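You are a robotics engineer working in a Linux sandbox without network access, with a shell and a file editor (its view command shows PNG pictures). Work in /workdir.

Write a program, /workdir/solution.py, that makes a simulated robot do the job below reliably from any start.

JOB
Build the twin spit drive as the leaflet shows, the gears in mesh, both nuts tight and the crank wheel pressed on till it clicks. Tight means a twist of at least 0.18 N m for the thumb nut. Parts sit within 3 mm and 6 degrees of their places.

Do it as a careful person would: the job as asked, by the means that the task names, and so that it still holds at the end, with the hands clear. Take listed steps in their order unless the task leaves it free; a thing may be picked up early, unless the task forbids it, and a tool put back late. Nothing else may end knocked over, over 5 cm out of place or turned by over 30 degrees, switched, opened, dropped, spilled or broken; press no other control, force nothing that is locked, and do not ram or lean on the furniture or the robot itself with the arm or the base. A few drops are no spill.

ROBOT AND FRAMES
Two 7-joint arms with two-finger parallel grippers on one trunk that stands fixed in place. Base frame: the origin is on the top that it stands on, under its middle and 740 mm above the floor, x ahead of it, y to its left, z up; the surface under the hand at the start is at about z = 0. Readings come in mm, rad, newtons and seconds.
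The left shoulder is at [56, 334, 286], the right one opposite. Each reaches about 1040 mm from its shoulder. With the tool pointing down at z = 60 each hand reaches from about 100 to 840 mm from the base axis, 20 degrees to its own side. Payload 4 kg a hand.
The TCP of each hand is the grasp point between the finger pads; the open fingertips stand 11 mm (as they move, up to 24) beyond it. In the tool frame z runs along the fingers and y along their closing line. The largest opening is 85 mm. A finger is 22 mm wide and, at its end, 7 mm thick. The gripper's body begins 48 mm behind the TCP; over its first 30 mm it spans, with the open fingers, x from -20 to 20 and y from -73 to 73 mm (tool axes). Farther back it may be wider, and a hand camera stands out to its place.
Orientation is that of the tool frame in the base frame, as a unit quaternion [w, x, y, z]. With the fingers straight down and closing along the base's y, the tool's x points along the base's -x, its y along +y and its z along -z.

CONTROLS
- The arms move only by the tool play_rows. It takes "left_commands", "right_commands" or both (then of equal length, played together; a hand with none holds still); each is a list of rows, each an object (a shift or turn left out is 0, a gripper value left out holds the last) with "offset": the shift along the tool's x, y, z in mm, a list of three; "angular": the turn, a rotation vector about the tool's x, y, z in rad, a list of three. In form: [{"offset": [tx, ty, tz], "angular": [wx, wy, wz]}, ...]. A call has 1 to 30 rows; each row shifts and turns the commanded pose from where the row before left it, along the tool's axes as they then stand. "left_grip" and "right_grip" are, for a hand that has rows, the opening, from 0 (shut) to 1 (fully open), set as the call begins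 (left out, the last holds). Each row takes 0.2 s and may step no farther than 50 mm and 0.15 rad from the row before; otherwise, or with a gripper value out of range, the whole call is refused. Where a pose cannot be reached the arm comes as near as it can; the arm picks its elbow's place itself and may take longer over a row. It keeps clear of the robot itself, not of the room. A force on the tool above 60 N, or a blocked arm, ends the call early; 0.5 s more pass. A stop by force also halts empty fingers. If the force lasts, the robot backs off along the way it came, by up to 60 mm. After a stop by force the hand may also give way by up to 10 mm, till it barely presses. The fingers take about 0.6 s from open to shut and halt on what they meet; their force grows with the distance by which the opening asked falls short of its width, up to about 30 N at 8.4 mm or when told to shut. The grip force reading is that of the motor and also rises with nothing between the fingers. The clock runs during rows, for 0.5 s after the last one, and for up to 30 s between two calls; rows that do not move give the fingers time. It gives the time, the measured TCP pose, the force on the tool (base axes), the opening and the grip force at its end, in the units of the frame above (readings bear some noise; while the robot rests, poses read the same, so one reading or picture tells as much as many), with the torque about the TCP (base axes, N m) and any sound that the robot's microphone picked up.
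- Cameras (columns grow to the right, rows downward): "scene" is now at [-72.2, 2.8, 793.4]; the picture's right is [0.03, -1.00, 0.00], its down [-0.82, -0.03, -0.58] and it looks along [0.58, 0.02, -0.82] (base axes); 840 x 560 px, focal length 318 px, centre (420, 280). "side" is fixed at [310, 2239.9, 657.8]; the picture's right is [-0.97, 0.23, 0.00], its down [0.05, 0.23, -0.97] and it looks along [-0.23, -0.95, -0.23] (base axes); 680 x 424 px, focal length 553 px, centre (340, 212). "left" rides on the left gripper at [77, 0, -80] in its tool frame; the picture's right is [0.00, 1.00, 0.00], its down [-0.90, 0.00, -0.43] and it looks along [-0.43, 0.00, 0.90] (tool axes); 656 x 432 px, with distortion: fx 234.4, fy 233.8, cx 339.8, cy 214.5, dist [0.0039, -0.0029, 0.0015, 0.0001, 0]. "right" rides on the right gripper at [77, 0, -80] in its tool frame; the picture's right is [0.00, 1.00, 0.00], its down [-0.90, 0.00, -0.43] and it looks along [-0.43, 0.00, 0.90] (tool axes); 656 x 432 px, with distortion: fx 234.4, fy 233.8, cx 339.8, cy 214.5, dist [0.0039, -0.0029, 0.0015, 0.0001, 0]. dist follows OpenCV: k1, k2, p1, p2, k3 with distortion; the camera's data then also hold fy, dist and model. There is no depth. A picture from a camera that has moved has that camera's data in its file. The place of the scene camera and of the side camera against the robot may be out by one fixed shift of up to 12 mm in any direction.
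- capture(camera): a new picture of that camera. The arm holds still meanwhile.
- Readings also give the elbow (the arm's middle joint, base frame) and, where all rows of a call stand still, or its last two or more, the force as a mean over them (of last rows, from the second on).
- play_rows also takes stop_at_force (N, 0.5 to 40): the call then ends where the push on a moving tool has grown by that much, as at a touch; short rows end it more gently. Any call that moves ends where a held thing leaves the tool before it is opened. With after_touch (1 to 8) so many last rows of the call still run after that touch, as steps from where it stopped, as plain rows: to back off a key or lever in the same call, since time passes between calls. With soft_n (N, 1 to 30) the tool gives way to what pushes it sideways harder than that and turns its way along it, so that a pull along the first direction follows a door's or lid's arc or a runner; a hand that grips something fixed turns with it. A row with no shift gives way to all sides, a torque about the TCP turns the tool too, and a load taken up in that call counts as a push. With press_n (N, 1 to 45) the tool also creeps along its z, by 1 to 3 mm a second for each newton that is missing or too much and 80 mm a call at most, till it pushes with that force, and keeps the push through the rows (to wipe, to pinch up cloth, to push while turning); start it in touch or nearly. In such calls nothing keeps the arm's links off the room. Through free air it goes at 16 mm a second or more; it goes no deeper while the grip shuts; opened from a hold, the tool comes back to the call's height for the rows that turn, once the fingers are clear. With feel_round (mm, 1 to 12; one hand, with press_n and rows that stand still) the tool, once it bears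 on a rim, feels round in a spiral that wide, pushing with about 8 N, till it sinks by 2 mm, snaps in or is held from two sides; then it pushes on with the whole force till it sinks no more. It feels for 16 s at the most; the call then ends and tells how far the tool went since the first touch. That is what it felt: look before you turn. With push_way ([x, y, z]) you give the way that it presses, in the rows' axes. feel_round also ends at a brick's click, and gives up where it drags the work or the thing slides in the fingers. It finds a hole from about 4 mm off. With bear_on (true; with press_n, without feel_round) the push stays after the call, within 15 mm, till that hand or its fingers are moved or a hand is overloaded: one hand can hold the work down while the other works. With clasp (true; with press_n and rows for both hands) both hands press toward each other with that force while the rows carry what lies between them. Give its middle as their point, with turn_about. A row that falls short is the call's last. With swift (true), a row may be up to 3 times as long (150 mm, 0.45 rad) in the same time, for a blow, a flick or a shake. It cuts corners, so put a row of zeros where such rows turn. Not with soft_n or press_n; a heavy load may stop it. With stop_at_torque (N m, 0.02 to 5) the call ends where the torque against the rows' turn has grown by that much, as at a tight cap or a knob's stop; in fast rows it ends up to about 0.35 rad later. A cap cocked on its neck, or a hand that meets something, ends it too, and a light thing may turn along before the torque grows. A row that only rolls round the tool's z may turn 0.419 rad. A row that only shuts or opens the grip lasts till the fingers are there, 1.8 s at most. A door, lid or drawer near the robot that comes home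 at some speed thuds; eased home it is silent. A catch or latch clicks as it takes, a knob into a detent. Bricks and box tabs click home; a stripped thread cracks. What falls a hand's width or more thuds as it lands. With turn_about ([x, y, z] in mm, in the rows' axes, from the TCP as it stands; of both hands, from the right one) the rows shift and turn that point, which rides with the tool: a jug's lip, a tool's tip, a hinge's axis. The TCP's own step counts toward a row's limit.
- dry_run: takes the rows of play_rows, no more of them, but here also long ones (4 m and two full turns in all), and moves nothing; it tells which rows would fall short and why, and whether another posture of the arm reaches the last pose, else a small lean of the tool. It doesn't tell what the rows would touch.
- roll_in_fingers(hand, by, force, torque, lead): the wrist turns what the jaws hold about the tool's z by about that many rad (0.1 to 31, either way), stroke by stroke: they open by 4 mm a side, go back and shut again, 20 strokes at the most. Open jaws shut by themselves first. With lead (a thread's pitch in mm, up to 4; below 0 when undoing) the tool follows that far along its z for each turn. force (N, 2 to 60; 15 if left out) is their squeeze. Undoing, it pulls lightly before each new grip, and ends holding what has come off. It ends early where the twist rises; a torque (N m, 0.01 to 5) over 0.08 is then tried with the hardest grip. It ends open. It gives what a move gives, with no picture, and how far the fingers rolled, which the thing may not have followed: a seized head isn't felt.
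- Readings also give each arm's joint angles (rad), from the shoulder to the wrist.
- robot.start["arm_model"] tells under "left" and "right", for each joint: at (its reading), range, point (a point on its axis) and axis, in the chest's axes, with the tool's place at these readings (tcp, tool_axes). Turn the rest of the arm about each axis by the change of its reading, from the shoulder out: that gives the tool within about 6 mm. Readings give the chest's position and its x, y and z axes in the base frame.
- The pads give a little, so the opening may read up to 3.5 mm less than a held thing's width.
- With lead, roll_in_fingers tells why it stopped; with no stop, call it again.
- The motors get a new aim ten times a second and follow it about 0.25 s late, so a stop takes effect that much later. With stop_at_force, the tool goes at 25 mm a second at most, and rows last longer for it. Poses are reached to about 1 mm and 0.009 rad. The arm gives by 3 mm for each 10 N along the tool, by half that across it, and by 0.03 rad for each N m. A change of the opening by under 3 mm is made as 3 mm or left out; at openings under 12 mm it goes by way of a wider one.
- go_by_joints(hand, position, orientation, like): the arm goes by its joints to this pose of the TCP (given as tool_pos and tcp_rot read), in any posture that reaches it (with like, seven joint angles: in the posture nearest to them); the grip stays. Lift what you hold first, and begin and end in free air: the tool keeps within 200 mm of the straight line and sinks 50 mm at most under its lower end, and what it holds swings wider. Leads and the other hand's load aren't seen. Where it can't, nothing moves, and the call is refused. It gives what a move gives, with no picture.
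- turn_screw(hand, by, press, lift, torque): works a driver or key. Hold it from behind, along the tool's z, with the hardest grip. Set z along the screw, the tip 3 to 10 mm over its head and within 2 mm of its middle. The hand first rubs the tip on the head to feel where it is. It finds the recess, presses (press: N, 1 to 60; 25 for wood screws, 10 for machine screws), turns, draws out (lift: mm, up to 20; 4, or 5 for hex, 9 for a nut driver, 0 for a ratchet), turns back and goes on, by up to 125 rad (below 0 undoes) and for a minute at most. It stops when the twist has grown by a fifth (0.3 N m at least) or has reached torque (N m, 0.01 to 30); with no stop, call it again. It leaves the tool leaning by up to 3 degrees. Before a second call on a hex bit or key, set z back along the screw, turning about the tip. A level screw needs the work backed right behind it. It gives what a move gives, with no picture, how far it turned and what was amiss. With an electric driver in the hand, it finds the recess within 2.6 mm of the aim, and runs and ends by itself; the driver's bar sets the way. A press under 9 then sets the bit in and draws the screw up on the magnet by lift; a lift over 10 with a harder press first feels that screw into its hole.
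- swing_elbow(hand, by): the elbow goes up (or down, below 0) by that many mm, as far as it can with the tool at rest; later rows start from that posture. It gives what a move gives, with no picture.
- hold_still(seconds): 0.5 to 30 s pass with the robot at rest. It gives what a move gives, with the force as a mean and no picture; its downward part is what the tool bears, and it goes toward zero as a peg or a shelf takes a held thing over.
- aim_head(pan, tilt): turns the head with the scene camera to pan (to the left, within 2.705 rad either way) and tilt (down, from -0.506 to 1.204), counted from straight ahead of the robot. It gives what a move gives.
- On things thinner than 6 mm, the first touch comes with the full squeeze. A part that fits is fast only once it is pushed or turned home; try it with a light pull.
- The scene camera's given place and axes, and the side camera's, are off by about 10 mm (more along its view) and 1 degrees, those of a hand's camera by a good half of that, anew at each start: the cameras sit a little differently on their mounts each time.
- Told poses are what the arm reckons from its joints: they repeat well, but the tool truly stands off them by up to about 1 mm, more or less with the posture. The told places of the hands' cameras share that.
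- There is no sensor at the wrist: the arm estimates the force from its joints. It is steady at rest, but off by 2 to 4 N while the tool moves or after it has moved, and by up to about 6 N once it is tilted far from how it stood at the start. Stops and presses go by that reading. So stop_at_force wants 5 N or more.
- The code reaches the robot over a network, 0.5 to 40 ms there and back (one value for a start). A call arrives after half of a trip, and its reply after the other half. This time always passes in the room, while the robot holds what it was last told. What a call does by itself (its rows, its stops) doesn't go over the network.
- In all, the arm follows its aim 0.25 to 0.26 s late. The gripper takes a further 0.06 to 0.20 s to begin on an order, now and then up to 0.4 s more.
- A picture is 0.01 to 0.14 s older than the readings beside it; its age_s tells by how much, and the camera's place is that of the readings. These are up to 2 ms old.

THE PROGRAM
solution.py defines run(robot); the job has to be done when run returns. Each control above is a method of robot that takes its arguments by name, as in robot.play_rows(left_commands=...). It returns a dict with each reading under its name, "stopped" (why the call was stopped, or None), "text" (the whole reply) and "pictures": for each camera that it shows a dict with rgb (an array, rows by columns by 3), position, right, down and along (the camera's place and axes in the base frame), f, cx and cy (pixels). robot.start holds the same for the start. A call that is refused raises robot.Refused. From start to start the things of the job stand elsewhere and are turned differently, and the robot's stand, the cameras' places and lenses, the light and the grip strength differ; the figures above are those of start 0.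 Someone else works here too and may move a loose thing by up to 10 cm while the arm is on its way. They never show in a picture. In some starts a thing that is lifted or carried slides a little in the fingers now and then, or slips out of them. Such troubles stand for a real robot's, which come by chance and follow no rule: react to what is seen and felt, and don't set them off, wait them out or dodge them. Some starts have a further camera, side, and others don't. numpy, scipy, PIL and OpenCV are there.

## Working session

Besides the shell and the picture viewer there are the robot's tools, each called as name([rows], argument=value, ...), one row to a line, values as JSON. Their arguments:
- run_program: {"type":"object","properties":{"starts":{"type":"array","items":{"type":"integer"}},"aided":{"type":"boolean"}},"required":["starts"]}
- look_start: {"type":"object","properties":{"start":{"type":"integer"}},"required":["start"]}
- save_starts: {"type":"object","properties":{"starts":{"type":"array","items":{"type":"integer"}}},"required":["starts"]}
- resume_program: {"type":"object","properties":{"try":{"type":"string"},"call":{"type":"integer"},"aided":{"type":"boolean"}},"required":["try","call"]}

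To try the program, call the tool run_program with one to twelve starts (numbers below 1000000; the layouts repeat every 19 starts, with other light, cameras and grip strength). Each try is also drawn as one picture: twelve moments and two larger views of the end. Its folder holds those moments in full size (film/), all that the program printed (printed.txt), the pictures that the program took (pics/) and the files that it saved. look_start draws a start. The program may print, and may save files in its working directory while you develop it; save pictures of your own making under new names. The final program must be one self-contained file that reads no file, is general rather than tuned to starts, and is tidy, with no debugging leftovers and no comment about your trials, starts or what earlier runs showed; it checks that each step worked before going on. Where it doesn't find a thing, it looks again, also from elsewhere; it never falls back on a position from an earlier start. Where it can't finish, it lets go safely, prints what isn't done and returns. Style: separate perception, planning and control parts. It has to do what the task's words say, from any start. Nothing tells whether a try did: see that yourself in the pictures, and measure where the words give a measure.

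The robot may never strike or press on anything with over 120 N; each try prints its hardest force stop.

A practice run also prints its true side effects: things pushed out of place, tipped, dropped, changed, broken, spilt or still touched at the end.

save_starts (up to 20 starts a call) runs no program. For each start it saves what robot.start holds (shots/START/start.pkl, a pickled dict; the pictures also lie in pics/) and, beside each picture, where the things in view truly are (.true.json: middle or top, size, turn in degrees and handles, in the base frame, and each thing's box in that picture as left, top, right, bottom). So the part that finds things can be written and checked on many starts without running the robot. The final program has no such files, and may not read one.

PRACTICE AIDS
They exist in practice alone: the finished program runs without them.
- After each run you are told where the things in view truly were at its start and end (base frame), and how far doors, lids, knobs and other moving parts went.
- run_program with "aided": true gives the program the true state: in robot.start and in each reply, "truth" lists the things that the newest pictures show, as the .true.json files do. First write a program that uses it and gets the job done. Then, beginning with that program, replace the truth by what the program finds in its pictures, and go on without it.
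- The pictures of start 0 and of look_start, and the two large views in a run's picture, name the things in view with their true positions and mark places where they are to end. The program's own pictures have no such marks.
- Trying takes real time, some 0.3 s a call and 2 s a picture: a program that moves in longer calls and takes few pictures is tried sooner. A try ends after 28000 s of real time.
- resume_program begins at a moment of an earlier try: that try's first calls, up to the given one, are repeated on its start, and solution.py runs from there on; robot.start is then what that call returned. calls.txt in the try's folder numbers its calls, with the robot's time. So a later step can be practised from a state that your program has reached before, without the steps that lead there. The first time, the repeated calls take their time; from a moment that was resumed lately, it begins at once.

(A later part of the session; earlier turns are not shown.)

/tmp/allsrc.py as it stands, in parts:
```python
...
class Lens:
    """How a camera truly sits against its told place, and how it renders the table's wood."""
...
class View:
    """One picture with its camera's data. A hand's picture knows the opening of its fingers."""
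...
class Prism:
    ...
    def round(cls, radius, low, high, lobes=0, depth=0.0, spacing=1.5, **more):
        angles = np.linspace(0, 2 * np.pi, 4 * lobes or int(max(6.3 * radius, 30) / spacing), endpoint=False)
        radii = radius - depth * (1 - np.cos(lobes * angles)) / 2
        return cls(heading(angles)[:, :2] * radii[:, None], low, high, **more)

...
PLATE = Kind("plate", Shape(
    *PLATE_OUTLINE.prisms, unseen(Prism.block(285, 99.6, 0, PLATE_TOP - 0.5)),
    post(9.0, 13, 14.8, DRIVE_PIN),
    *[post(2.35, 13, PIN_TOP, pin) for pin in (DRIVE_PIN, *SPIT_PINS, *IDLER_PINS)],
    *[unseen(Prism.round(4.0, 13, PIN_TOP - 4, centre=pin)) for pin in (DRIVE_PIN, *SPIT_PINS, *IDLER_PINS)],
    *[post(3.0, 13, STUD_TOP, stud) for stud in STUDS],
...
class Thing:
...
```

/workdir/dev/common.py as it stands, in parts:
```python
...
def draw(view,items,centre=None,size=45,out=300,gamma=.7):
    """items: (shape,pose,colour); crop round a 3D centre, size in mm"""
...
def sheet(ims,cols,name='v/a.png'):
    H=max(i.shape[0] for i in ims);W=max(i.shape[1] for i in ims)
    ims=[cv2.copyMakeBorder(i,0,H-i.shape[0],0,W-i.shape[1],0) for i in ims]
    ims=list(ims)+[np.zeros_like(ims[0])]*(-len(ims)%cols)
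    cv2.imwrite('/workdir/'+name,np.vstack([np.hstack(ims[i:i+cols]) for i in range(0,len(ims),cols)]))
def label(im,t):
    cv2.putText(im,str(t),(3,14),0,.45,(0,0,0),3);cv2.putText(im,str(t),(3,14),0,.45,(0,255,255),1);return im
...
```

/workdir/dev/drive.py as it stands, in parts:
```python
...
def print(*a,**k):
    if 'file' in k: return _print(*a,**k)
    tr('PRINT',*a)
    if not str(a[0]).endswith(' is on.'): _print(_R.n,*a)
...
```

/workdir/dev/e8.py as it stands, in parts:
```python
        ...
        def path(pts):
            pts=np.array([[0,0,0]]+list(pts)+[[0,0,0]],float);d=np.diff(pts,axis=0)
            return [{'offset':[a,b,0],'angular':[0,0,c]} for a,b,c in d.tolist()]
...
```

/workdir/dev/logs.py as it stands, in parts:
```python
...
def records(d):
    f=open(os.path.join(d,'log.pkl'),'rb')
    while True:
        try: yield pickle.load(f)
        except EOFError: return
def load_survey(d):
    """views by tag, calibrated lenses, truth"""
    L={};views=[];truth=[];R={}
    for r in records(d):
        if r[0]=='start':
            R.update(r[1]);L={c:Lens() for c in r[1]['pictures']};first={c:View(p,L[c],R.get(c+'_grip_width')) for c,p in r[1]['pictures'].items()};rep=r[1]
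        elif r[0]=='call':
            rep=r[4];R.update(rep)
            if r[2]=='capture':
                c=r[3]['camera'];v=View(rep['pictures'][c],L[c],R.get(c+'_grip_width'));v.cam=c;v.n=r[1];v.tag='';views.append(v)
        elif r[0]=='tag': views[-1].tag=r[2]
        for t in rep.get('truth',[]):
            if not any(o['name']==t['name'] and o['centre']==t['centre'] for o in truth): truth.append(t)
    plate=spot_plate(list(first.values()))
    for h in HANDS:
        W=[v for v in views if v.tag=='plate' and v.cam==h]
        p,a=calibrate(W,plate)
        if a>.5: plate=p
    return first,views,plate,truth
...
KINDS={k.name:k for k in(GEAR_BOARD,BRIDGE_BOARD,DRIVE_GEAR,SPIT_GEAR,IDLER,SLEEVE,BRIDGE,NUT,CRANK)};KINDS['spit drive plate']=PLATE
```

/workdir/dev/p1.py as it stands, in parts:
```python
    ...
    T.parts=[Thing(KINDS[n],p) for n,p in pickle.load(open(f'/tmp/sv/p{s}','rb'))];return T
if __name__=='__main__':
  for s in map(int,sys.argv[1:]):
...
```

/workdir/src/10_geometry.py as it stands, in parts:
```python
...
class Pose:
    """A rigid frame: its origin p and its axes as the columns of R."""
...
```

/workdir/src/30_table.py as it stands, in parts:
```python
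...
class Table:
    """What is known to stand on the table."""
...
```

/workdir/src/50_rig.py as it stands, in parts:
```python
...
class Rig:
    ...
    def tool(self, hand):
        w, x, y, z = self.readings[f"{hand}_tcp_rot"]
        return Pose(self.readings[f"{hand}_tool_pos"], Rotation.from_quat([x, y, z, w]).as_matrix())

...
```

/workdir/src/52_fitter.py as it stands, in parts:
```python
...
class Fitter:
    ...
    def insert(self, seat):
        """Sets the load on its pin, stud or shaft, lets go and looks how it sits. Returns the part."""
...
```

```bash
cd /workdir; grep -n "=== step" runs/013_start21/trace.txt; sed -n '/=== step 8/,/PRINT Trying/p' runs/013_start21/trace.txt | cut -c1-260
```

```text
24:24 === step 0 drive gear t 87.5 real 84
55:45 === step 1 spit gear t 136.2 real 134
87:66 === step 2 spit gear t 188.7 real 201
121:90 === step 3 idler gear t 252.1 real 285
151:109 === step 4 idler gear t 283.1 real 322
181:129 === step 5 spacer sleeve t 313.7 real 357
215:152 === step 6 spacer sleeve t 363.3 real 410
245:172 === step 7 bearing bridge t 395.2 real 446
277:194 === step 8 thumb nut t 434.7 real 525
194 === step 8 thumb nut t 434.7 real 525
194 plan pick thumb nut left [546.11 396.4   37.75] tilt0 open46 c1.6 pitch0 2s
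194 plan pick thumb nut left [617.98 520.51  31.66] tilt15 open46 c5.6 pitch12 4s
195   . play l {n: 1, grip: 0.54} [488.7, 139.3, 104.5] F [-0.6, 0.6, -2.3] w 45.6 t 442.0  
196   . go_b l  [546.4, 396.5, 115.8] F [-0.2, -1.5, -1.2] w 45.6 t 444.6  
197 follow thumb nut [545.6 395.6  10. ] t0.0 y1.5 L0.63
198   . play l {n: 6, stop_at_force: 8} [544.7, 396.0, 55.2] F [-1.5, 0.9, -0.2] w 45.6 t 447.6  
199 follow thumb nut [545.58 395.69  10.  ] t0.0 y6.4 L0.50
200   . play l {n: 2} [546.0, 395.6, 52.3] F [-0.8, 1.1, -1.5] w 45.6 t 448.6  
201   . play l {n: 4, stop_at_force: 8} [545.6, 395.8, 37.4] F [0.3, 0.4, -0.5] w 45.6 t 449.9  
201 gap -0.3
202   . play l {n: 1, grip: 0.0} [545.6, 395.1, 37.7] F [-0.4, 0.5, -0.4] w 27.9 t 451.6  
203   . play l {n: 7} [545.2, 395.3, 116.4] F [-0.3, -0.7, -4.0] w 27.9 t 453.5  
204 inhand thumb nut [-0.06  0.   27.7 ] -> [-1.59 -0.13 29.52] pitch 0.5->1.0 roll 0.1 a0.74
204 plan place left [497.18 261.11  85.55] tilt0 open40 c0.6
205   . go_b l  [496.8, 260.6, 121.6] F [0.2, -0.1, -1.4] w 27.9 t 455.7  
206 inhand thumb nut [-1.59 -0.13 29.52] -> [-1.61 -0.12 29.59] pitch 1.0->0.3 roll 0.0 a0.72
206 plate [0.2  1.27 0.16] 0.0 
207   . play l {n: 2} [497.2, 262.9, 121.3] F [0.7, -0.7, -1.6] w 27.9 t 456.8  
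208   . play l {n: 3, stop_at_force: 8} [497.5, 263.1, 94.1] F [0.6, 0.9, -0.9] w 27.9 t 458.4  
208 gap -0.7
209 inhand thumb nut [-1.61 -0.12 29.59] -> [-1.35 -0.09 29.4 ] pitch 0.3->0.1 roll 0.0 a0.72
209 plate [ 0.49  0.91 -0.3 ] 0.21 
210   . play l {n: 2} [497.0, 261.4, 93.2] F [0.1, 0.7, -1.6] w 27.9 t 459.5  
211   . play l {n: 4, stop_at_force: 8} [498.1, 261.5, 83.5] F [1.8, -0.7, 0.9] w 27.6 t 460.9  
211 gap -1.7
212   . play l {n: 1, grip: 0.47} [496.7, 262.4, 82.2] F [-0.7, 1.6, 0.0] w 39.5 t 461.8  
213   . play l {n: 4} [497.4, 262.7, 111.6] F [-0.8, 0.1, -3.5] w 39.5 t 463.1  
214 plate [ 0.31  1.13 -0.16] 0.23 
214 on_post thumb nut [ 0.74 -0.2   7.14] t1.0 L0.44
214 plan touch left [497.91 261.77  82.72] tilt0 open41 c0.4
215   . go_b l  [497.4, 261.9, 133.0] F [-0.7, 0.2, -3.5] w 39.5 t 464.6  
216 plate [ 0.31  1.52 -0.08] 0.11 
216 on_post thumb nut [ 0.36 -0.12  7.79] t0.1 L0.44
217   . play l {n: 3} [499.0, 262.1, 103.1] F [0.5, -1.5, 0.7] w 39.5 t 465.9  
218   . play l {n: 5, stop_at_force: 8} [497.6, 261.6, 83.9] F [0.3, 1.9, 0.4] w 39.5 t 467.4  
218 gap 0.4
219   . roll l {by: np.float64(23.35), force: 20, torque: 0.25, lead: 1.25} [499.4, 261.0, 80.4] F [-1.6, -0.1, -2.2] w 42.0 t 532.5  ['fingers rolled: 17.977', 'strokes: 6']
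220   . roll l {by: np.float64(23.35), force: 20, torque: 0.25, lead: 1.25} [498.7, 260.7, 77.2] F [0.3, 1.0, -0.4] w 42.0 t 592.0  ['fingers rolled: 13.614', 'strokes: 5']
221   . play l {n: 4} [498.0, 260.4, 111.0] F [-1.2, -0.2, -2.3] w 42.0 t 593.4  
222 plate [ 0.5   0.58 -0.59] -0.02 
222 on_post thumb nut [ 0.38 -0.    0.36] t0.4 L0.43
222 plan touch left [498.64 261.16  75.52] tilt0 open41 c0.9
223   . go_b l  [498.5, 261.4, 133.1] F [-1.2, -0.8, -1.9] w 42.0 t 598.1  
224 plate [ 0.59 -0.36 -0.65] -0.12 
224 on_post thumb nut [-0.27  0.96  1.76] t1.1 L0.23
225   . play l {n: 3} [499.4, 259.9, 97.0] F [0.2, 1.0, -2.6] w 42.0 t 599.4  
226   . play l {n: 6, stop_at_force: 8} [498.5, 260.1, 76.1] F [-1.4, 0.6, -1.6] w 42.0 t 601.1  
226 gap -0.8
227   . roll l {by: np.float64(16.41), force: 20, torque: 0.25, lead: 1.25} [498.8, 260.9, 74.1] F [-0.1, 1.3, -0.8] w 40.9 t 641.2 the twist at the wrist rose to the torque asked for ['fingers rolled: 6.283', 'strokes: 5']
228   . roll l {by: 1.0, force: 20, torque: 0.25, lead: 1.25} [498.8, 261.2, 73.9] F [0.0, 0.1, -0.4] w 42.0 t 652.5 the twist at the wrist rose to the torque asked for ['fingers rolled: 0.0', 'strokes: 2']
229   . play l {n: 5} [498.7, 261.4, 110.8] F [-0.9, -0.7, -0.8] w 42.0 t 654.0  
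230 plate [ 0.97  0.19 -1.15] 0.0 
230 on_post thumb nut [-0.01 -0.02  2.  ] t0.4 L0.13
230 plan touch left [499.07 260.77  76.59] tilt0 open41 c0.6
231   . go_b l  [499.0, 260.8, 133.4] F [0.0, 1.7, -1.3] w 42.0 t 656.1  
232 plate [ 1.17  0.79 -0.98] -0.01 
232 on_post thumb nut [-0.08 -0.19  1.26] t0.7 L0.14
233   . play l {n: 3} [499.0, 261.2, 95.1] F [-0.3, 1.8, -0.7] w 41.6 t 657.4  
234   . play l {n: 5, stop_at_force: 8} [499.7, 261.2, 76.1] F [-0.5, -0.4, -0.3] w 41.6 t 658.9  
234 gap 0.1
235   . roll l {by: np.float64(13.88), force: 20, torque: 0.25, lead: 1.25} [498.5, 260.6, 76.3] F [0.5, 1.2, -1.3] w 42.0 t 671.1 the twist at the wrist rose to the torque asked for ['fingers rolled: 0.297', 'strokes: 2']
236   . roll l {by: 1.0, force: 20, torque: 0.25, lead: 1.25} [498.3, 260.2, 76.3] F [1.4, -0.8, -0.6] w 40.9 t 682.7 the twist at the wrist rose to the torque asked for ['fingers rolled: 0.017', 'strokes: 2']
237   . play l {n: 4} [498.3, 260.2, 110.5] F [0.8, -0.6, -3.4] w 40.9 t 684.0  
238 plate [ 1.14 -0.6  -0.92] 0.07 
238 on_post thumb nut [-0.35  0.53  2.02] t0.7 L0.10
238 plan touch left [499.1  260.    76.85] tilt0 open41 c0.5
239   . go_b l  [499.0, 259.9, 133.2] F [-0.9, 1.6, -2.4] w 40.9 t 685.7  
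240 plate [ 0.91 -0.46 -1.  ] 0.02 
240 on_post thumb nut [-0.27  0.38  2.33] t0.5 L0.16
241   . play l {n: 3} [498.8, 260.5, 96.5] F [-0.6, 1.5, -0.8] w 40.9 t 687.1  
242   . play l {n: 5, stop_at_force: 8} [499.0, 259.7, 77.1] F [-0.2, 1.5, 0.2] w 40.9 t 688.6  
242 gap 0.0
243   . roll l {by: np.float64(19.23), force: 20, torque: 0.25, lead: 1.25} [498.2, 259.8, 76.9] F [0.2, 1.2, -0.7] w 40.9 t 700.4 the twist at the wrist rose to the torque asked for ['fingers rolled: 0.035', 'strokes: 2']
244   . roll l {by: 1.0, force: 20, torque: 0.25, lead: 1.25} [498.1, 259.8, 76.8] F [-0.2, 0.9, -1.5] w 40.9 t 711.8 the twist at the wrist rose to the torque asked for ['fingers rolled: 0.017', 'strokes: 2']
245   . play l {n: 4} [497.8, 260.3, 110.3] F [-0.5, -1.7, -1.6] w 40.9 t 713.1  
246 plate [ 1.03 -0.53 -0.91] 0.06 
246 on_post thumb nut [-0.32  0.5   1.79] t0.7 L0.11
246 plan touch left [499.   260.07  76.63] tilt0 open41 c0.4
247   . go_b l  [499.3, 260.5, 133.2] F [0.6, 1.6, -2.7] w 40.9 t 714.8  
248 plate [ 1.05  0.85 -0.57] -0.06 
248 on_post thumb nut [-0.19 -0.25  1.03] t0.6 L0.15
249   . play l {n: 3} [498.8, 260.9, 95.7] F [0.1, 2.2, 0.3] w 40.9 t 716.1  
250   . play l {n: 5, stop_at_force: 8} [499.8, 261.2, 76.2] F [-0.3, 0.7, -0.8] w 40.9 t 717.6  
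250 gap -0.0
251   . roll l {by: np.float64(12.72), force: 20, torque: 0.25, lead: 1.25} [498.8, 261.1, 76.5] F [0.0, 0.2, -1.3] w 42.0 t 729.2 the twist at the wrist rose to the torque asked for ['fingers rolled: 0.017', 'strokes: 2']
252   . roll l {by: 1.0, force: 20, torque: 0.25, lead: 1.25} [498.6, 261.0, 76.1] F [0.3, -0.2, -0.8] w 40.9 t 740.6 the twist at the wrist rose to the torque asked for ['fingers rolled: 0.0', 'strokes: 2']
253   . play l {n: 4} [498.5, 261.5, 110.2] F [0.3, 1.5, -1.7] w 40.9 t 741.9  
254 plate [ 0.97 -0.58 -0.87] 0.06 
254 on_post thumb nut [-0.36  0.54  1.98] t0.8 L0.11
254 PRINT Trying again: the thumb nut does not come tight.
```

View /workdir/runs/013_start25/film.png

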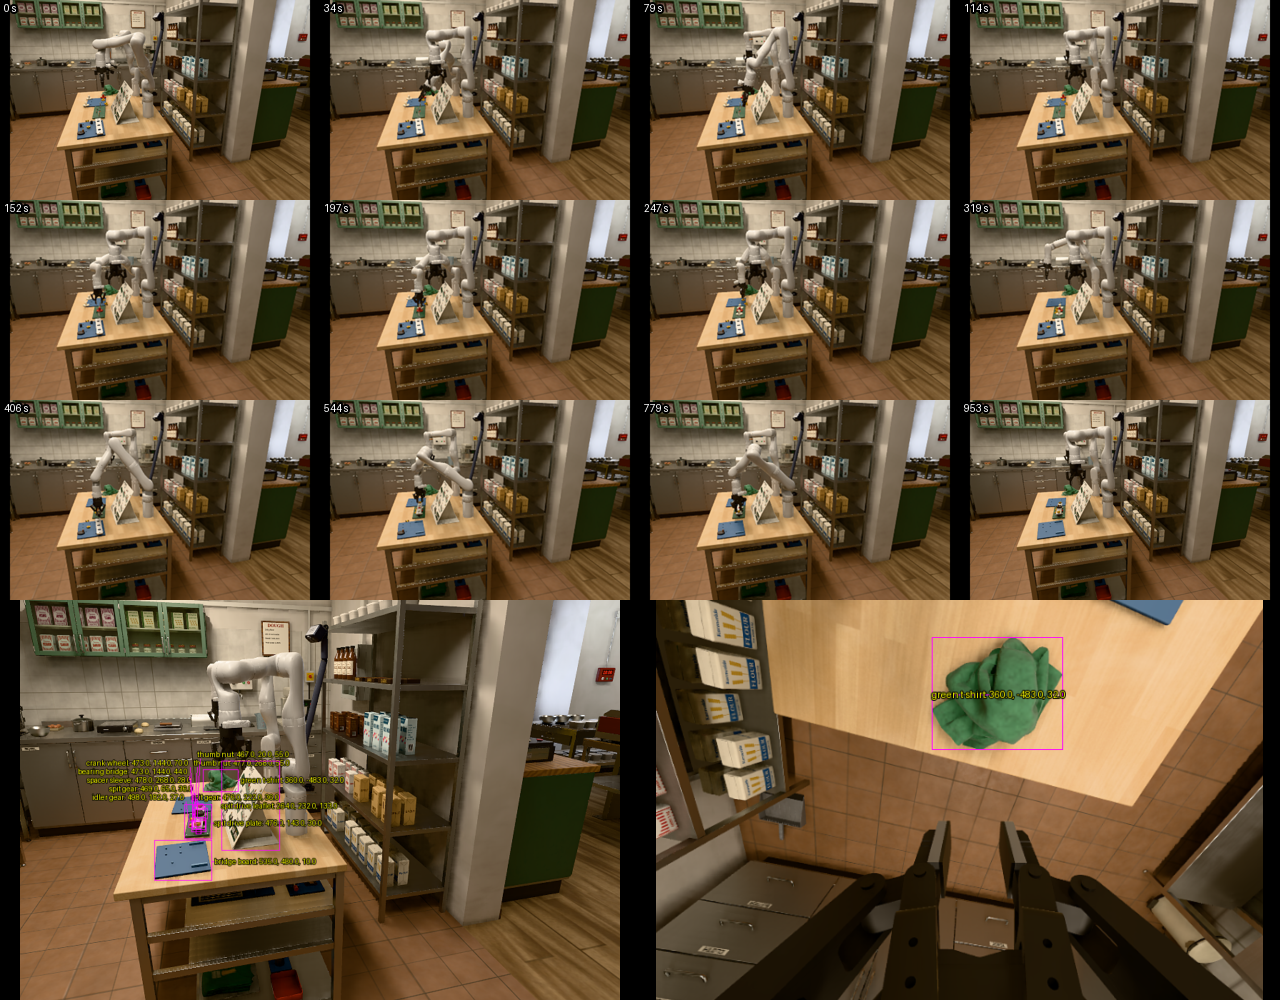

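```bash
cd /workdir; cat > dev/brief.sh <<'EOF'
#!/bin/bash
# one line per step
python - "$@" <<'PY'
import sys,re
for d in sys.argv[1:]:
    print(d);out=''
    for l in open(d+'/trace.txt'):
        n,l=l.rstrip().split(' ',1);l=l.strip();w=l.split()
        if l.startswith('==='): print(out);out=f"{n} {w[3][:5]} t{w[-3].split('.')[0]}:"
        elif l.startswith('calibrate'): out+=' cal '+re.search(r'y\S+ (\S+)',l)[1]
        elif l.startswith('follow'): out+=' '+w[-1]
        elif l.startswith('inhand'):
            m=re.search(r'\[(.*)\] -> \[(.*)\] pitch (\S+)->(\S+) roll \S+ a(\S+)',l);a,b=[list(map(float,m[i].split())) for i in(1,2)]
            out+=f" h{m[5][1:]}"+(f"({b[0]-a[0]:+.1f},{b[2]-a[2]:+.1f},{float(m[4])-float(m[3]):+.0f})" if max(abs(b[0]-a[0]),abs(b[2]-a[2]),abs(float(m[4])-float(m[3]))/2)>1 else '')
        elif l.startswith('gap'): out+=f' g{w[1]}' if float(w[1])>1.2 else ''
        elif l.startswith('on_post'): m=re.search(r'\[(.*)\] t(\S+) L(\S+)',l);out+=f" P{float(m[1].split()[2]):.1f}/{m[3][1:]}"
        elif l.startswith('plan p') and 'tilt0' not in l: out+=' '+w[1]+('None' if 'None' in l else re.search(r'tilt\d+',l)[0][4:])
        elif 'POOR' in l: out+=' POOR'
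        elif l.startswith('. roll'): out+=' R'+re.search(r'rolled: (-?\d+\.\d)',l)[1]+'!'*('asked' in l)
        elif 'press_n' in l: out+=' W'+re.search(r'press_n: (\d+)',l)[1]
        elif l.startswith('PRINT') and 'is on' not in l: out+=f' [{n} {l[6:70]}]'
        elif l.startswith('find') and out[:1].isdigit(): out+=' find'+'-'*('[]' in l)
        if 'heard' in l: out+=' <'+re.search(r"heard: ([^']*)",l)[1]+'>'
    print(out)
PY
EOF
chmod +x dev/brief.sh; dev/brief.sh runs/013_start21 runs/013_start25 | cut -c1-330
cat > dev/see.py <<'EOF'
from logs import *
def replay(d):
    """yields (n, tag, view, table, extra) for each fit that the run made"""
    L={};R={};views=[];truth={}
    for r in records(d):
        if r[0]=='start':
            R.update(r[1]);L=L or {c:Lens() for c in r[1]['pictures']}
        elif r[0]=='call':
            R.update(r[4])
            if r[2]=='capture':
                c=r[3]['camera'];v=View(r[4]['pictures'][c],L[c],R.get(c+'_grip_width'));v.cam=c;v.n=r[1];v.truth=r[4].get('truth',[]);views=views[-5:]+[v]
        elif r[0]=='see':
            st=r[3];T=Table();th=[Thing(KINDS[n] if n!='plate' else PLATE,Pose(p,Q),f) for n,p,Q,f in st['things']]
            T.plate,T.boards,T.parts=th[0],th[1:3],th[3:];T.leaflet=Pose(*st['leaflet'])
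            for c,(e,cal,w) in st['lenses'].items(): L[c].error,L[c].calibrated,L[c].woods=e,cal,list(w)
            T.views=views;T.R=R
            yield r[1],r[2],views[-1],T,r[4:]
def thing(t): return Thing(KINDS[t[0]],Pose(t[1],t[2]),t[3])
def picture(n,tag,v,T,x,out=320):
    if tag=='inhand': k=KINDS[x[0]];th=Thing(k,v.tool@Pose(*x[2]))
    elif tag=='find': return None
    else: th=thing(x[0])
    return label(draw(v,[(th.kind.shape,th.pose,(255,0,255))],th.centre,min(150,th.kind.radius*1.3+14),out),f'{n} {tag}')
if __name__=='__main__':
    want=list(map(int,sys.argv[2:]));ims=[]
    for n,tag,v,T,x in replay(sys.argv[1]):
        if n>max(want): break
        if n in want:
            if tag=='find':
                if x[1]: ims+=[label(draw(w,[(p.kind.shape,p.pose,(255,0,255)) for p in T.parts],None,out=1,gamma=.9),f'{w.n} find') for w in T.views[-x[1]:]];want.remove(n);want.append(-1)
            else: ims.append(picture(n,tag,v,T,x))
    sheet(ims,min(len(ims),2 if ims[0].shape[1]>400 else 4))
EOF
python dev/see.py runs/013_start21 199 204 209 214 222 224 230 240
```

```text
runs/013_start21
 cal 0.74 cal 0.58
24 drive t87: L0.46 L0.44 h.46 place1 h.44 h.45(+0.6,-1.0,+0) P1.1/.36
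45 spit t136: pick4 pick4 L0.54 L0.50 h.30(-0.8,+1.2,-1) place13 h.45(+0.8,-2.1,+2) h.52 g1.3 W6 P1.3/.46
66 spit t188: pick15 L0.39 L0.43 h.62(+1.1,-1.1,+0) place1 h.50 h.56 g1.5 W6 W6 W6 W6 P1.2/.42
90 idler t252: L0.42 L0.49 h.53(-0.7,+1.1,-0) place1 h.53 h.46 P0.2/.49
109 idler t283: L0.36 L0.41 h.52 place1 h.51 h.49 P-0.1/.46
129 space t313: pick12 L0.37 L0.32 h.60(-2.4,+1.9,+0) place1 h.64 h.57 g31.7 W6 P-1.9/.39
152 space t363: pick12 L0.43 L0.42 h.57(-2.0,+2.4,+1) place13 h.61 h.57 P-0.2/.43
172 beari t395: L0.48 L0.33 h.90(-2.0,+2.2,+0) h.90 h.88 g5.1 W6 W6 P1.1/.56
194 thumb t434: pick15 L0.63 L0.50 h.74(-1.5,+1.8,+0) h.72 h.72 P7.1/.44 P7.8/.44 R17.9 R13.6 P0.4/.43 P1.8/.23 R6.2! R0.0! P2.0/.13 P1.3/.14 R0.2! R0.0! P2.0/.10 P2.3/.16 R0.0! R0.0! P1.8/.11 P1.0/.15 R0.0! R0.0! P2.0/.11 [254 Trying again: the thumb nut does not come tight.] pickNone pick15 pickNone pick15 pickNone pick15 pick
runs/013_start25
 cal 0.62 cal 0.67
26 drive t92: L0.43 L0.40 h.51 h.51 h.48 P0.7/.37
48 spit t140: L0.49 L0.54 h.52 place1 h.44 h.51 g1.8 W6 W6 W6 W6 P0.8/.48
72 spit t200: pick12 L0.55 L0.45 h.61(+1.1,-0.8,-0) place12 h.55 h.60 P1.0/.51
92 idler t234: pick1 L0.48 L0.44 h.58(-0.7,+1.1,-1) h.54 h.56 P-0.6/.58
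111 idler t266: pick1 L0.49 L0.47 h.40(-1.0,-0.1,+5) place19 h.44(+0.4,+0.3,-4) h.48 P-0.4/.50
131 space t299: L0.53 L0.67 h.85 h.93 h.97 P-0.5/.46
153 space t354: L0.66 L0.66 h.62 h.97 h.91 g45.3 W6 W6 W6 W6 P0.5/.50
177 beari t415: L0.54 L0.40 h.76(-0.9,+1.5,+1) place1 h.76 h.83 g1.6 W6 P0.2/.60
198 thumb t447: pick28 L0.49 L0.58 h.90 place1 h.87 h.83 P7.5/.15 P7.1/.14 R14.8 R15.7 P2.6/.19 P1.1/.42 R7.6! R0.0! P-0.5/.45
234 thumb t680: pick28 L0.42 L0.48 h.85(+1.2,+0.5,-6) place6 h.64 h.67 P7.5/.56 P7.4/.57 R16.2 R15.7 P1.0/.40 P2.0/.30 R6.3! R0.0! P0.3/.20
271 crank t914: L0.55 L0.56 h.59 place1 h.58 h.59 W19 <snap> P0.1/.26 [294 The spit drive is built.] [294 real 1221 cpu 104 sim 953.4]
```

View /workdir/v/a.png

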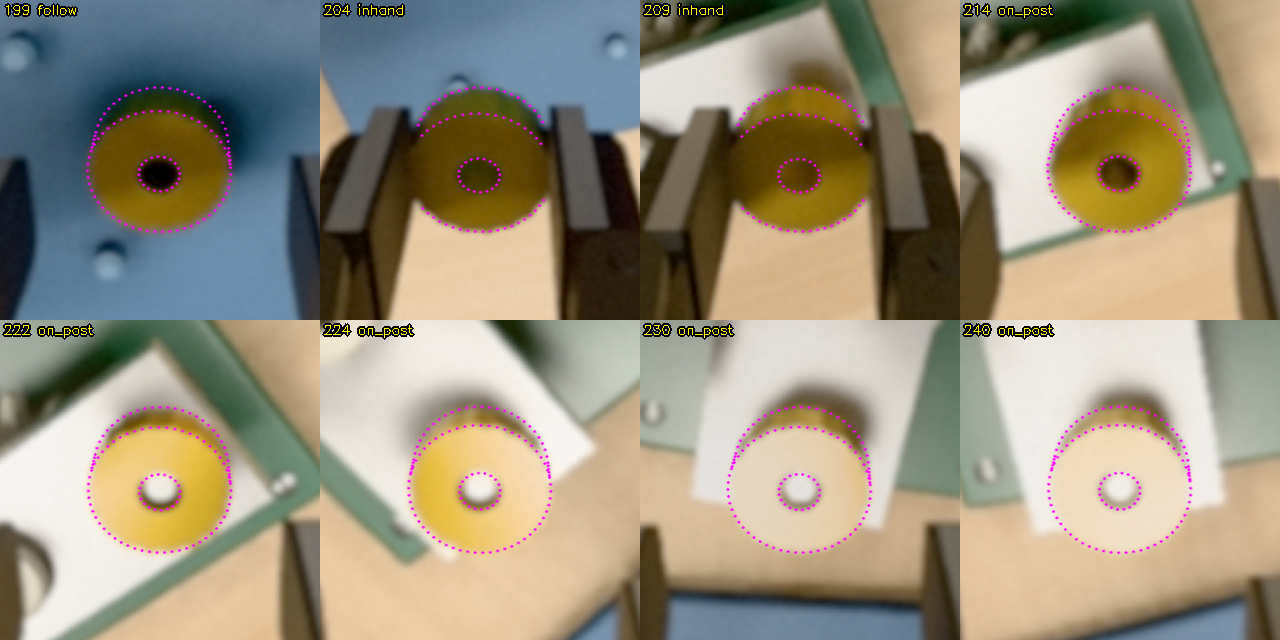

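```bash
cd /workdir; sed -n '/=== step 6/,/=== step 7/p' runs/013_start25/trace.txt | tail -22 | cut -c1-200; sed -n '/=== step 1/,/=== step 2/p' runs/013_start25/trace.txt | sed -n 18,34p | cut -c1-200;  sed -n '/=== step 5/,/=== step 6/p' runs/013_start21/trace.txt | tail -14 | cut -c1-200; python dev/see.py runs/013_start25 53 58 62 71 121 130 166 176 182 191 197 292
```

```text
163 plan place left [477.6  267.62  49.26] tilt0 open30 c2.7
164   . go_b l  [477.7, 268.1, 126.1] F [-0.5, -0.9, -1.4] w 17.7 t 382.6  
165 inhand spacer sleeve [ 0.32 -0.05 34.26] -> [ 0.42 -0.02 34.08] pitch -0.0->0.2 roll -0.0 a0.97
165 plate [ 0.    1.35 -0.54] -0.15 
166   . play l {n: 2} [477.7, 268.1, 126.1] F [1.8, 0.0, -0.2] w 17.7 t 383.8  
167   . play l {n: 3, stop_at_force: 8} [477.9, 269.3, 98.6] F [1.5, 0.4, 0.3] w 17.7 t 385.5  
167 gap 0.1
168 inhand spacer sleeve [ 0.42 -0.02 34.08] -> [ 0.8   0.02 33.39] pitch 0.2->0.5 roll -0.0 a0.91
168 plate [-0.17  1.17 -0.55] -0.18 
169   . play l {n: 2} [478.4, 270.1, 95.6] F [-1.2, 0.6, 0.5] w 17.7 t 386.6  
170   . play l {n: 17, stop_at_force: 8} [478.4, 269.1, 93.1] F [-0.6, -0.4, 0.8] w 17.7 t 388.0 stopped in row 4 (left hand): the force on the tool changed by as much as was asked; the c 
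170 gap 45.3
171   . play l {n: 28, press_n: 6} [477.5, 268.8, 73.5] F [-0.8, -3.5, 0.8] w 17.7 t 394.2  
172   . play l {n: 28, press_n: 6} [477.7, 268.6, 49.5] F [-0.6, -5.6, 5.7] w 17.7 t 400.3  
173   . play l {n: 28, press_n: 6} [477.7, 268.8, 49.4] F [-1.6, -7.3, 5.5] w 17.7 t 406.5  
174   . play l {n: 28, press_n: 6} [477.7, 268.8, 49.4] F [-1.5, -7.1, 5.8] w 17.3 t 412.6  
175   . play l {n: 1, grip: 0.35} [477.6, 268.8, 49.3] F [0.8, -0.3, 1.9] w 30.4 t 414.0  
176   . play l {n: 6} [478.4, 272.6, 110.6] F [1.9, -0.7, -1.0] w 30.4 t 415.7  
177 plate [-0.13  0.99 -0.54] -0.16 
177 on_post spacer sleeve [ 0.11 -0.06  0.53] t0.3 L0.50
177 PRINT The spacer sleeve is on.
177 === step 7 bearing bridge t 415.7 real 484
60 plate [-0.42  0.34 -0.52] -0.04 
61   . play r {n: 2} [468.8, 64.1, 128.2] F [-0.3, -0.6, -1.5] w 21.3 t 166.4  
62   . play r {n: 6, stop_at_force: 8} [468.5, 63.2, 77.1] F [-0.3, -0.3, 0.1] w 21.3 t 169.0  
62 gap 0.1
63 inhand spit gear [ 0.81 -0.15 35.91] -> [ 0.88 -0.14 36.02] pitch 0.9->0.6 roll 0.0 a0.51
63 plate [-0.48  0.31 -0.78] -0.04 
64   . play r {n: 2} [468.1, 64.5, 75.2] F [-0.5, 0.1, -0.5] w 21.3 t 170.3  
65   . play r {n: 10, stop_at_force: 8} [468.6, 64.5, 52.0] F [-0.5, 1.1, 5.3] w 21.3 t 172.8  
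65 gap 1.8
66   . play r {n: 28, press_n: 6} [468.3, 64.6, 52.0] F [0.1, 0.7, 6.7] w 21.3 t 179.0  
67   . play r {n: 28, press_n: 6} [468.6, 64.4, 51.9] F [-0.9, 2.7, 4.7] w 21.3 t 185.1  
68   . play r {n: 28, press_n: 6} [468.8, 64.3, 51.9] F [-0.8, 2.4, 5.3] w 20.7 t 191.3  
69   . play r {n: 28, press_n: 6} [468.5, 64.4, 51.9] F [-0.4, 2.6, 6.6] w 20.7 t 197.4  
70   . play r {n: 1, grip: 0.4} [468.5, 64.3, 51.7] F [-2.1, 0.3, 0.0] w 34.4 t 198.8  
71   . play r {n: 6} [466.7, 61.9, 106.6] F [-1.2, 0.5, -2.2] w 34.4 t 200.5  
72 plate [-0.21  0.2  -0.33] -0.09 
72 on_post spit gear [-0.11  0.21  0.77] t0.1 L0.48
145   . play l {n: 3, stop_at_force: 8} [500.5, 262.7, 97.4] F [-0.3, 0.9, -0.2] w 17.7 t 350.4  
145 gap -0.1
146 inhand spacer sleeve [-1.99 -0.1  32.86] -> [-1.89 -0.17 32.72] pitch 0.1->0.1 roll -0.1 a0.57
146 plate [ 0.96  0.57 -0.57] -0.15 
147   . play l {n: 2} [500.2, 262.9, 95.4] F [-1.0, 1.1, 1.0] w 17.7 t 351.5  
148   . play l {n: 17, stop_at_force: 8} [500.2, 262.3, 78.8] F [-1.4, 2.2, -0.1] w 17.7 t 353.8 stopped in row 9 (left hand): the force on the tool changed by as much as was asked; the c 
148 gap 31.7
149   . play l {n: 28, press_n: 6} [499.6, 262.3, 46.1] F [-4.0, -2.4, 2.6] w 17.7 t 359.9  
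150   . play l {n: 1, grip: 0.35} [499.5, 262.3, 46.1] F [-2.6, 1.2, 1.1] w 29.6 t 361.4  
151   . play l {n: 7} [500.8, 263.7, 111.3] F [-0.9, 0.1, -3.3] w 29.6 t 363.3  
152 plate [-0.84  0.47 -1.66] -0.42 
152 on_post spacer sleeve [ 0.7  -0.22 -1.9 ] t0.6 L0.39
152 PRINT The spacer sleeve is on.
152 === step 6 spacer sleeve t 363.3 real 410
```

View /workdir/v/a.png

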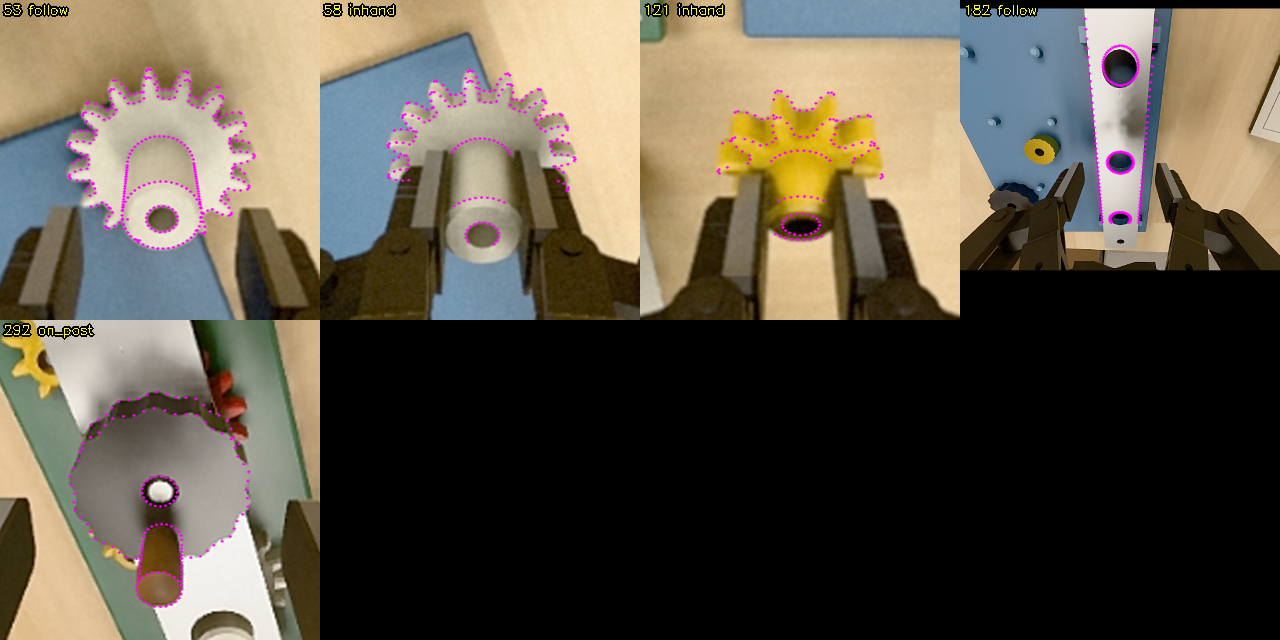

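```bash
cd /workdir; cat > /tmp/q.py <<'EOF'
import sys;sys.path.insert(0,'/workdir/dev')
from logs import *
for r in records(sys.argv[1]):
    if r[0]=='call' and r[1]>int(sys.argv[2]) and r[1]<int(sys.argv[3]):
        if r[2]=='roll_in_fingers': print(r[1],'roll',round(r[3]['by'],1),r[4].get('fingers rolled'),r[4]['left_moment'],[k for k in r[4] if not k.startswith(('left','right','chest'))] if r[1]==219 else '')
        if r[2]=='capture': print(r[1],[(t['centre'],t['yaw']) for t in r[4]['truth'] if t['name']=='thumb nut' and t['centre'][2]>40])
EOF
python /tmp/q.py runs/013_start21 213 256; python - <<'EOF'
import sys;sys.path.insert(0,'/workdir/dev')
from logs import *
for r in records('/workdir/runs/013_start21'):
    if r[0]=='call' and r[1]==227: print(r[4]['text'][:1500])
    if r[0]=='call' and r[1]==230: print([t for t in r[4]['truth'] if t['name'] in('thumb nut','spit drive plate')])
EOF
```

```text
214 [([499.0, 261.0, 63.0], -103.0)]
216 [([499.0, 261.0, 63.0], -103.0)]
219 roll 23.4 17.977 [0.02, -0.04, 0.16] ['stopped', 'text', 'clock', 'head pan, tilt', 'fingers rolled', 'strokes', 'truth', 'pictures']
220 roll 23.4 13.614 [-0.18, 0.21, 0.04] 
222 [([499.0, 261.0, 56.0], -115.0)]
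224 [([499.0, 261.0, 56.0], -115.0)]
227 roll 16.4 6.283 [-0.01, 0.13, 0.05] 
228 roll 1.0 0.0 [-0.13, 0.16, 0.07] 
230 [([499.0, 261.0, 55.0], -124.0)]
232 [([499.0, 261.0, 55.0], -124.0)]
235 roll 13.9 0.297 [-0.09, 0.18, -0.04] 
236 roll 1.0 0.017 [0.07, 0.4, 0.0] 
238 [([499.0, 261.0, 55.0], -130.0)]
240 [([499.0, 261.0, 55.0], -130.0)]
243 roll 19.2 0.035 [-0.16, 0.13, 0.03] 
244 roll 1.0 0.017 [-0.18, 0.03, 0.11] 
246 [([499.0, 261.0, 55.0], -132.0)]
248 [([499.0, 261.0, 55.0], -132.0)]
251 roll 12.7 0.017 [-0.02, 0.2, 0.08] 
252 roll 1.0 0.0 [-0.07, 0.19, 0.11] 
254 [([499.0, 261.0, 55.0], -132.0)]
clock: 641.2
left_tool_pos: [498.8, 260.9, 74.1]
left_tcp_rot: [0.005, 0.748, -0.663, 0.002]
left_force: [-0.1, 1.3, -0.8]
left_mean force: [-0.06, 1.37, -0.66]
left_moment: [-0.01, 0.13, 0.05]
left_grip_width: 40.9
left_finger_force: 0.0
left_joint angles: [-0.12, 0.67, -0.401, 1.82, 0.36, 0.726, 0.976]
left_elbow: [316.9, 367.0, 617.0]
right_tool_pos: [330.0, -559.1, 369.6]
right_tcp_rot: [0.0, 0.607, 0.794, -0.002]
right_force: [2.2, 2.6, -1.1]
right_mean force: [2.02, 2.48, -1.0]
right_moment: [-0.32, 0.1, 0.04]
right_grip_width: 29.6
right_finger_force: 0.0
right_joint angles: [-0.618, 0.096, 0.098, 1.557, -0.005, 1.491, 2.552]
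right_elbow: [89.9, -358.1, 705.0]
chest position: [0.0, -0.1, 285.8]
chest axes: [[1.0, 0.0, 0.0], [0.0, 1.0, 0.0], [0.0, 0.0, 1.0]]
head pan, tilt: [0.124, 0.946]
fingers rolled: 6.283
strokes: 5
stopped: the twist at the wrist rose to the torque asked for
[{'name': 'spit drive plate', 'centre': [484.0, 138.0, 30.0], 'size': [290.0, 104.0, 60.0], 'yaw': 85.0, 'tilt': 0, 'foot_top_z': [0.0, 60.0]}, {'name': 'thumb nut', 'centre': [499.0, 261.0, 55.0], 'size': [27.0, 28.0, 14.0], 'yaw': -124.0, 'tilt': 0, 'foot_top_z': [48.0, 62.0]}, {'name': 'thumb nut', 'centre': [613.0, 521.0, 9.0], 'size': [27.0, 28.0, 14.0], 'yaw': -104.0, 'tilt': 22, 'foot_top_z': [-4.0, 22.0]}]
```

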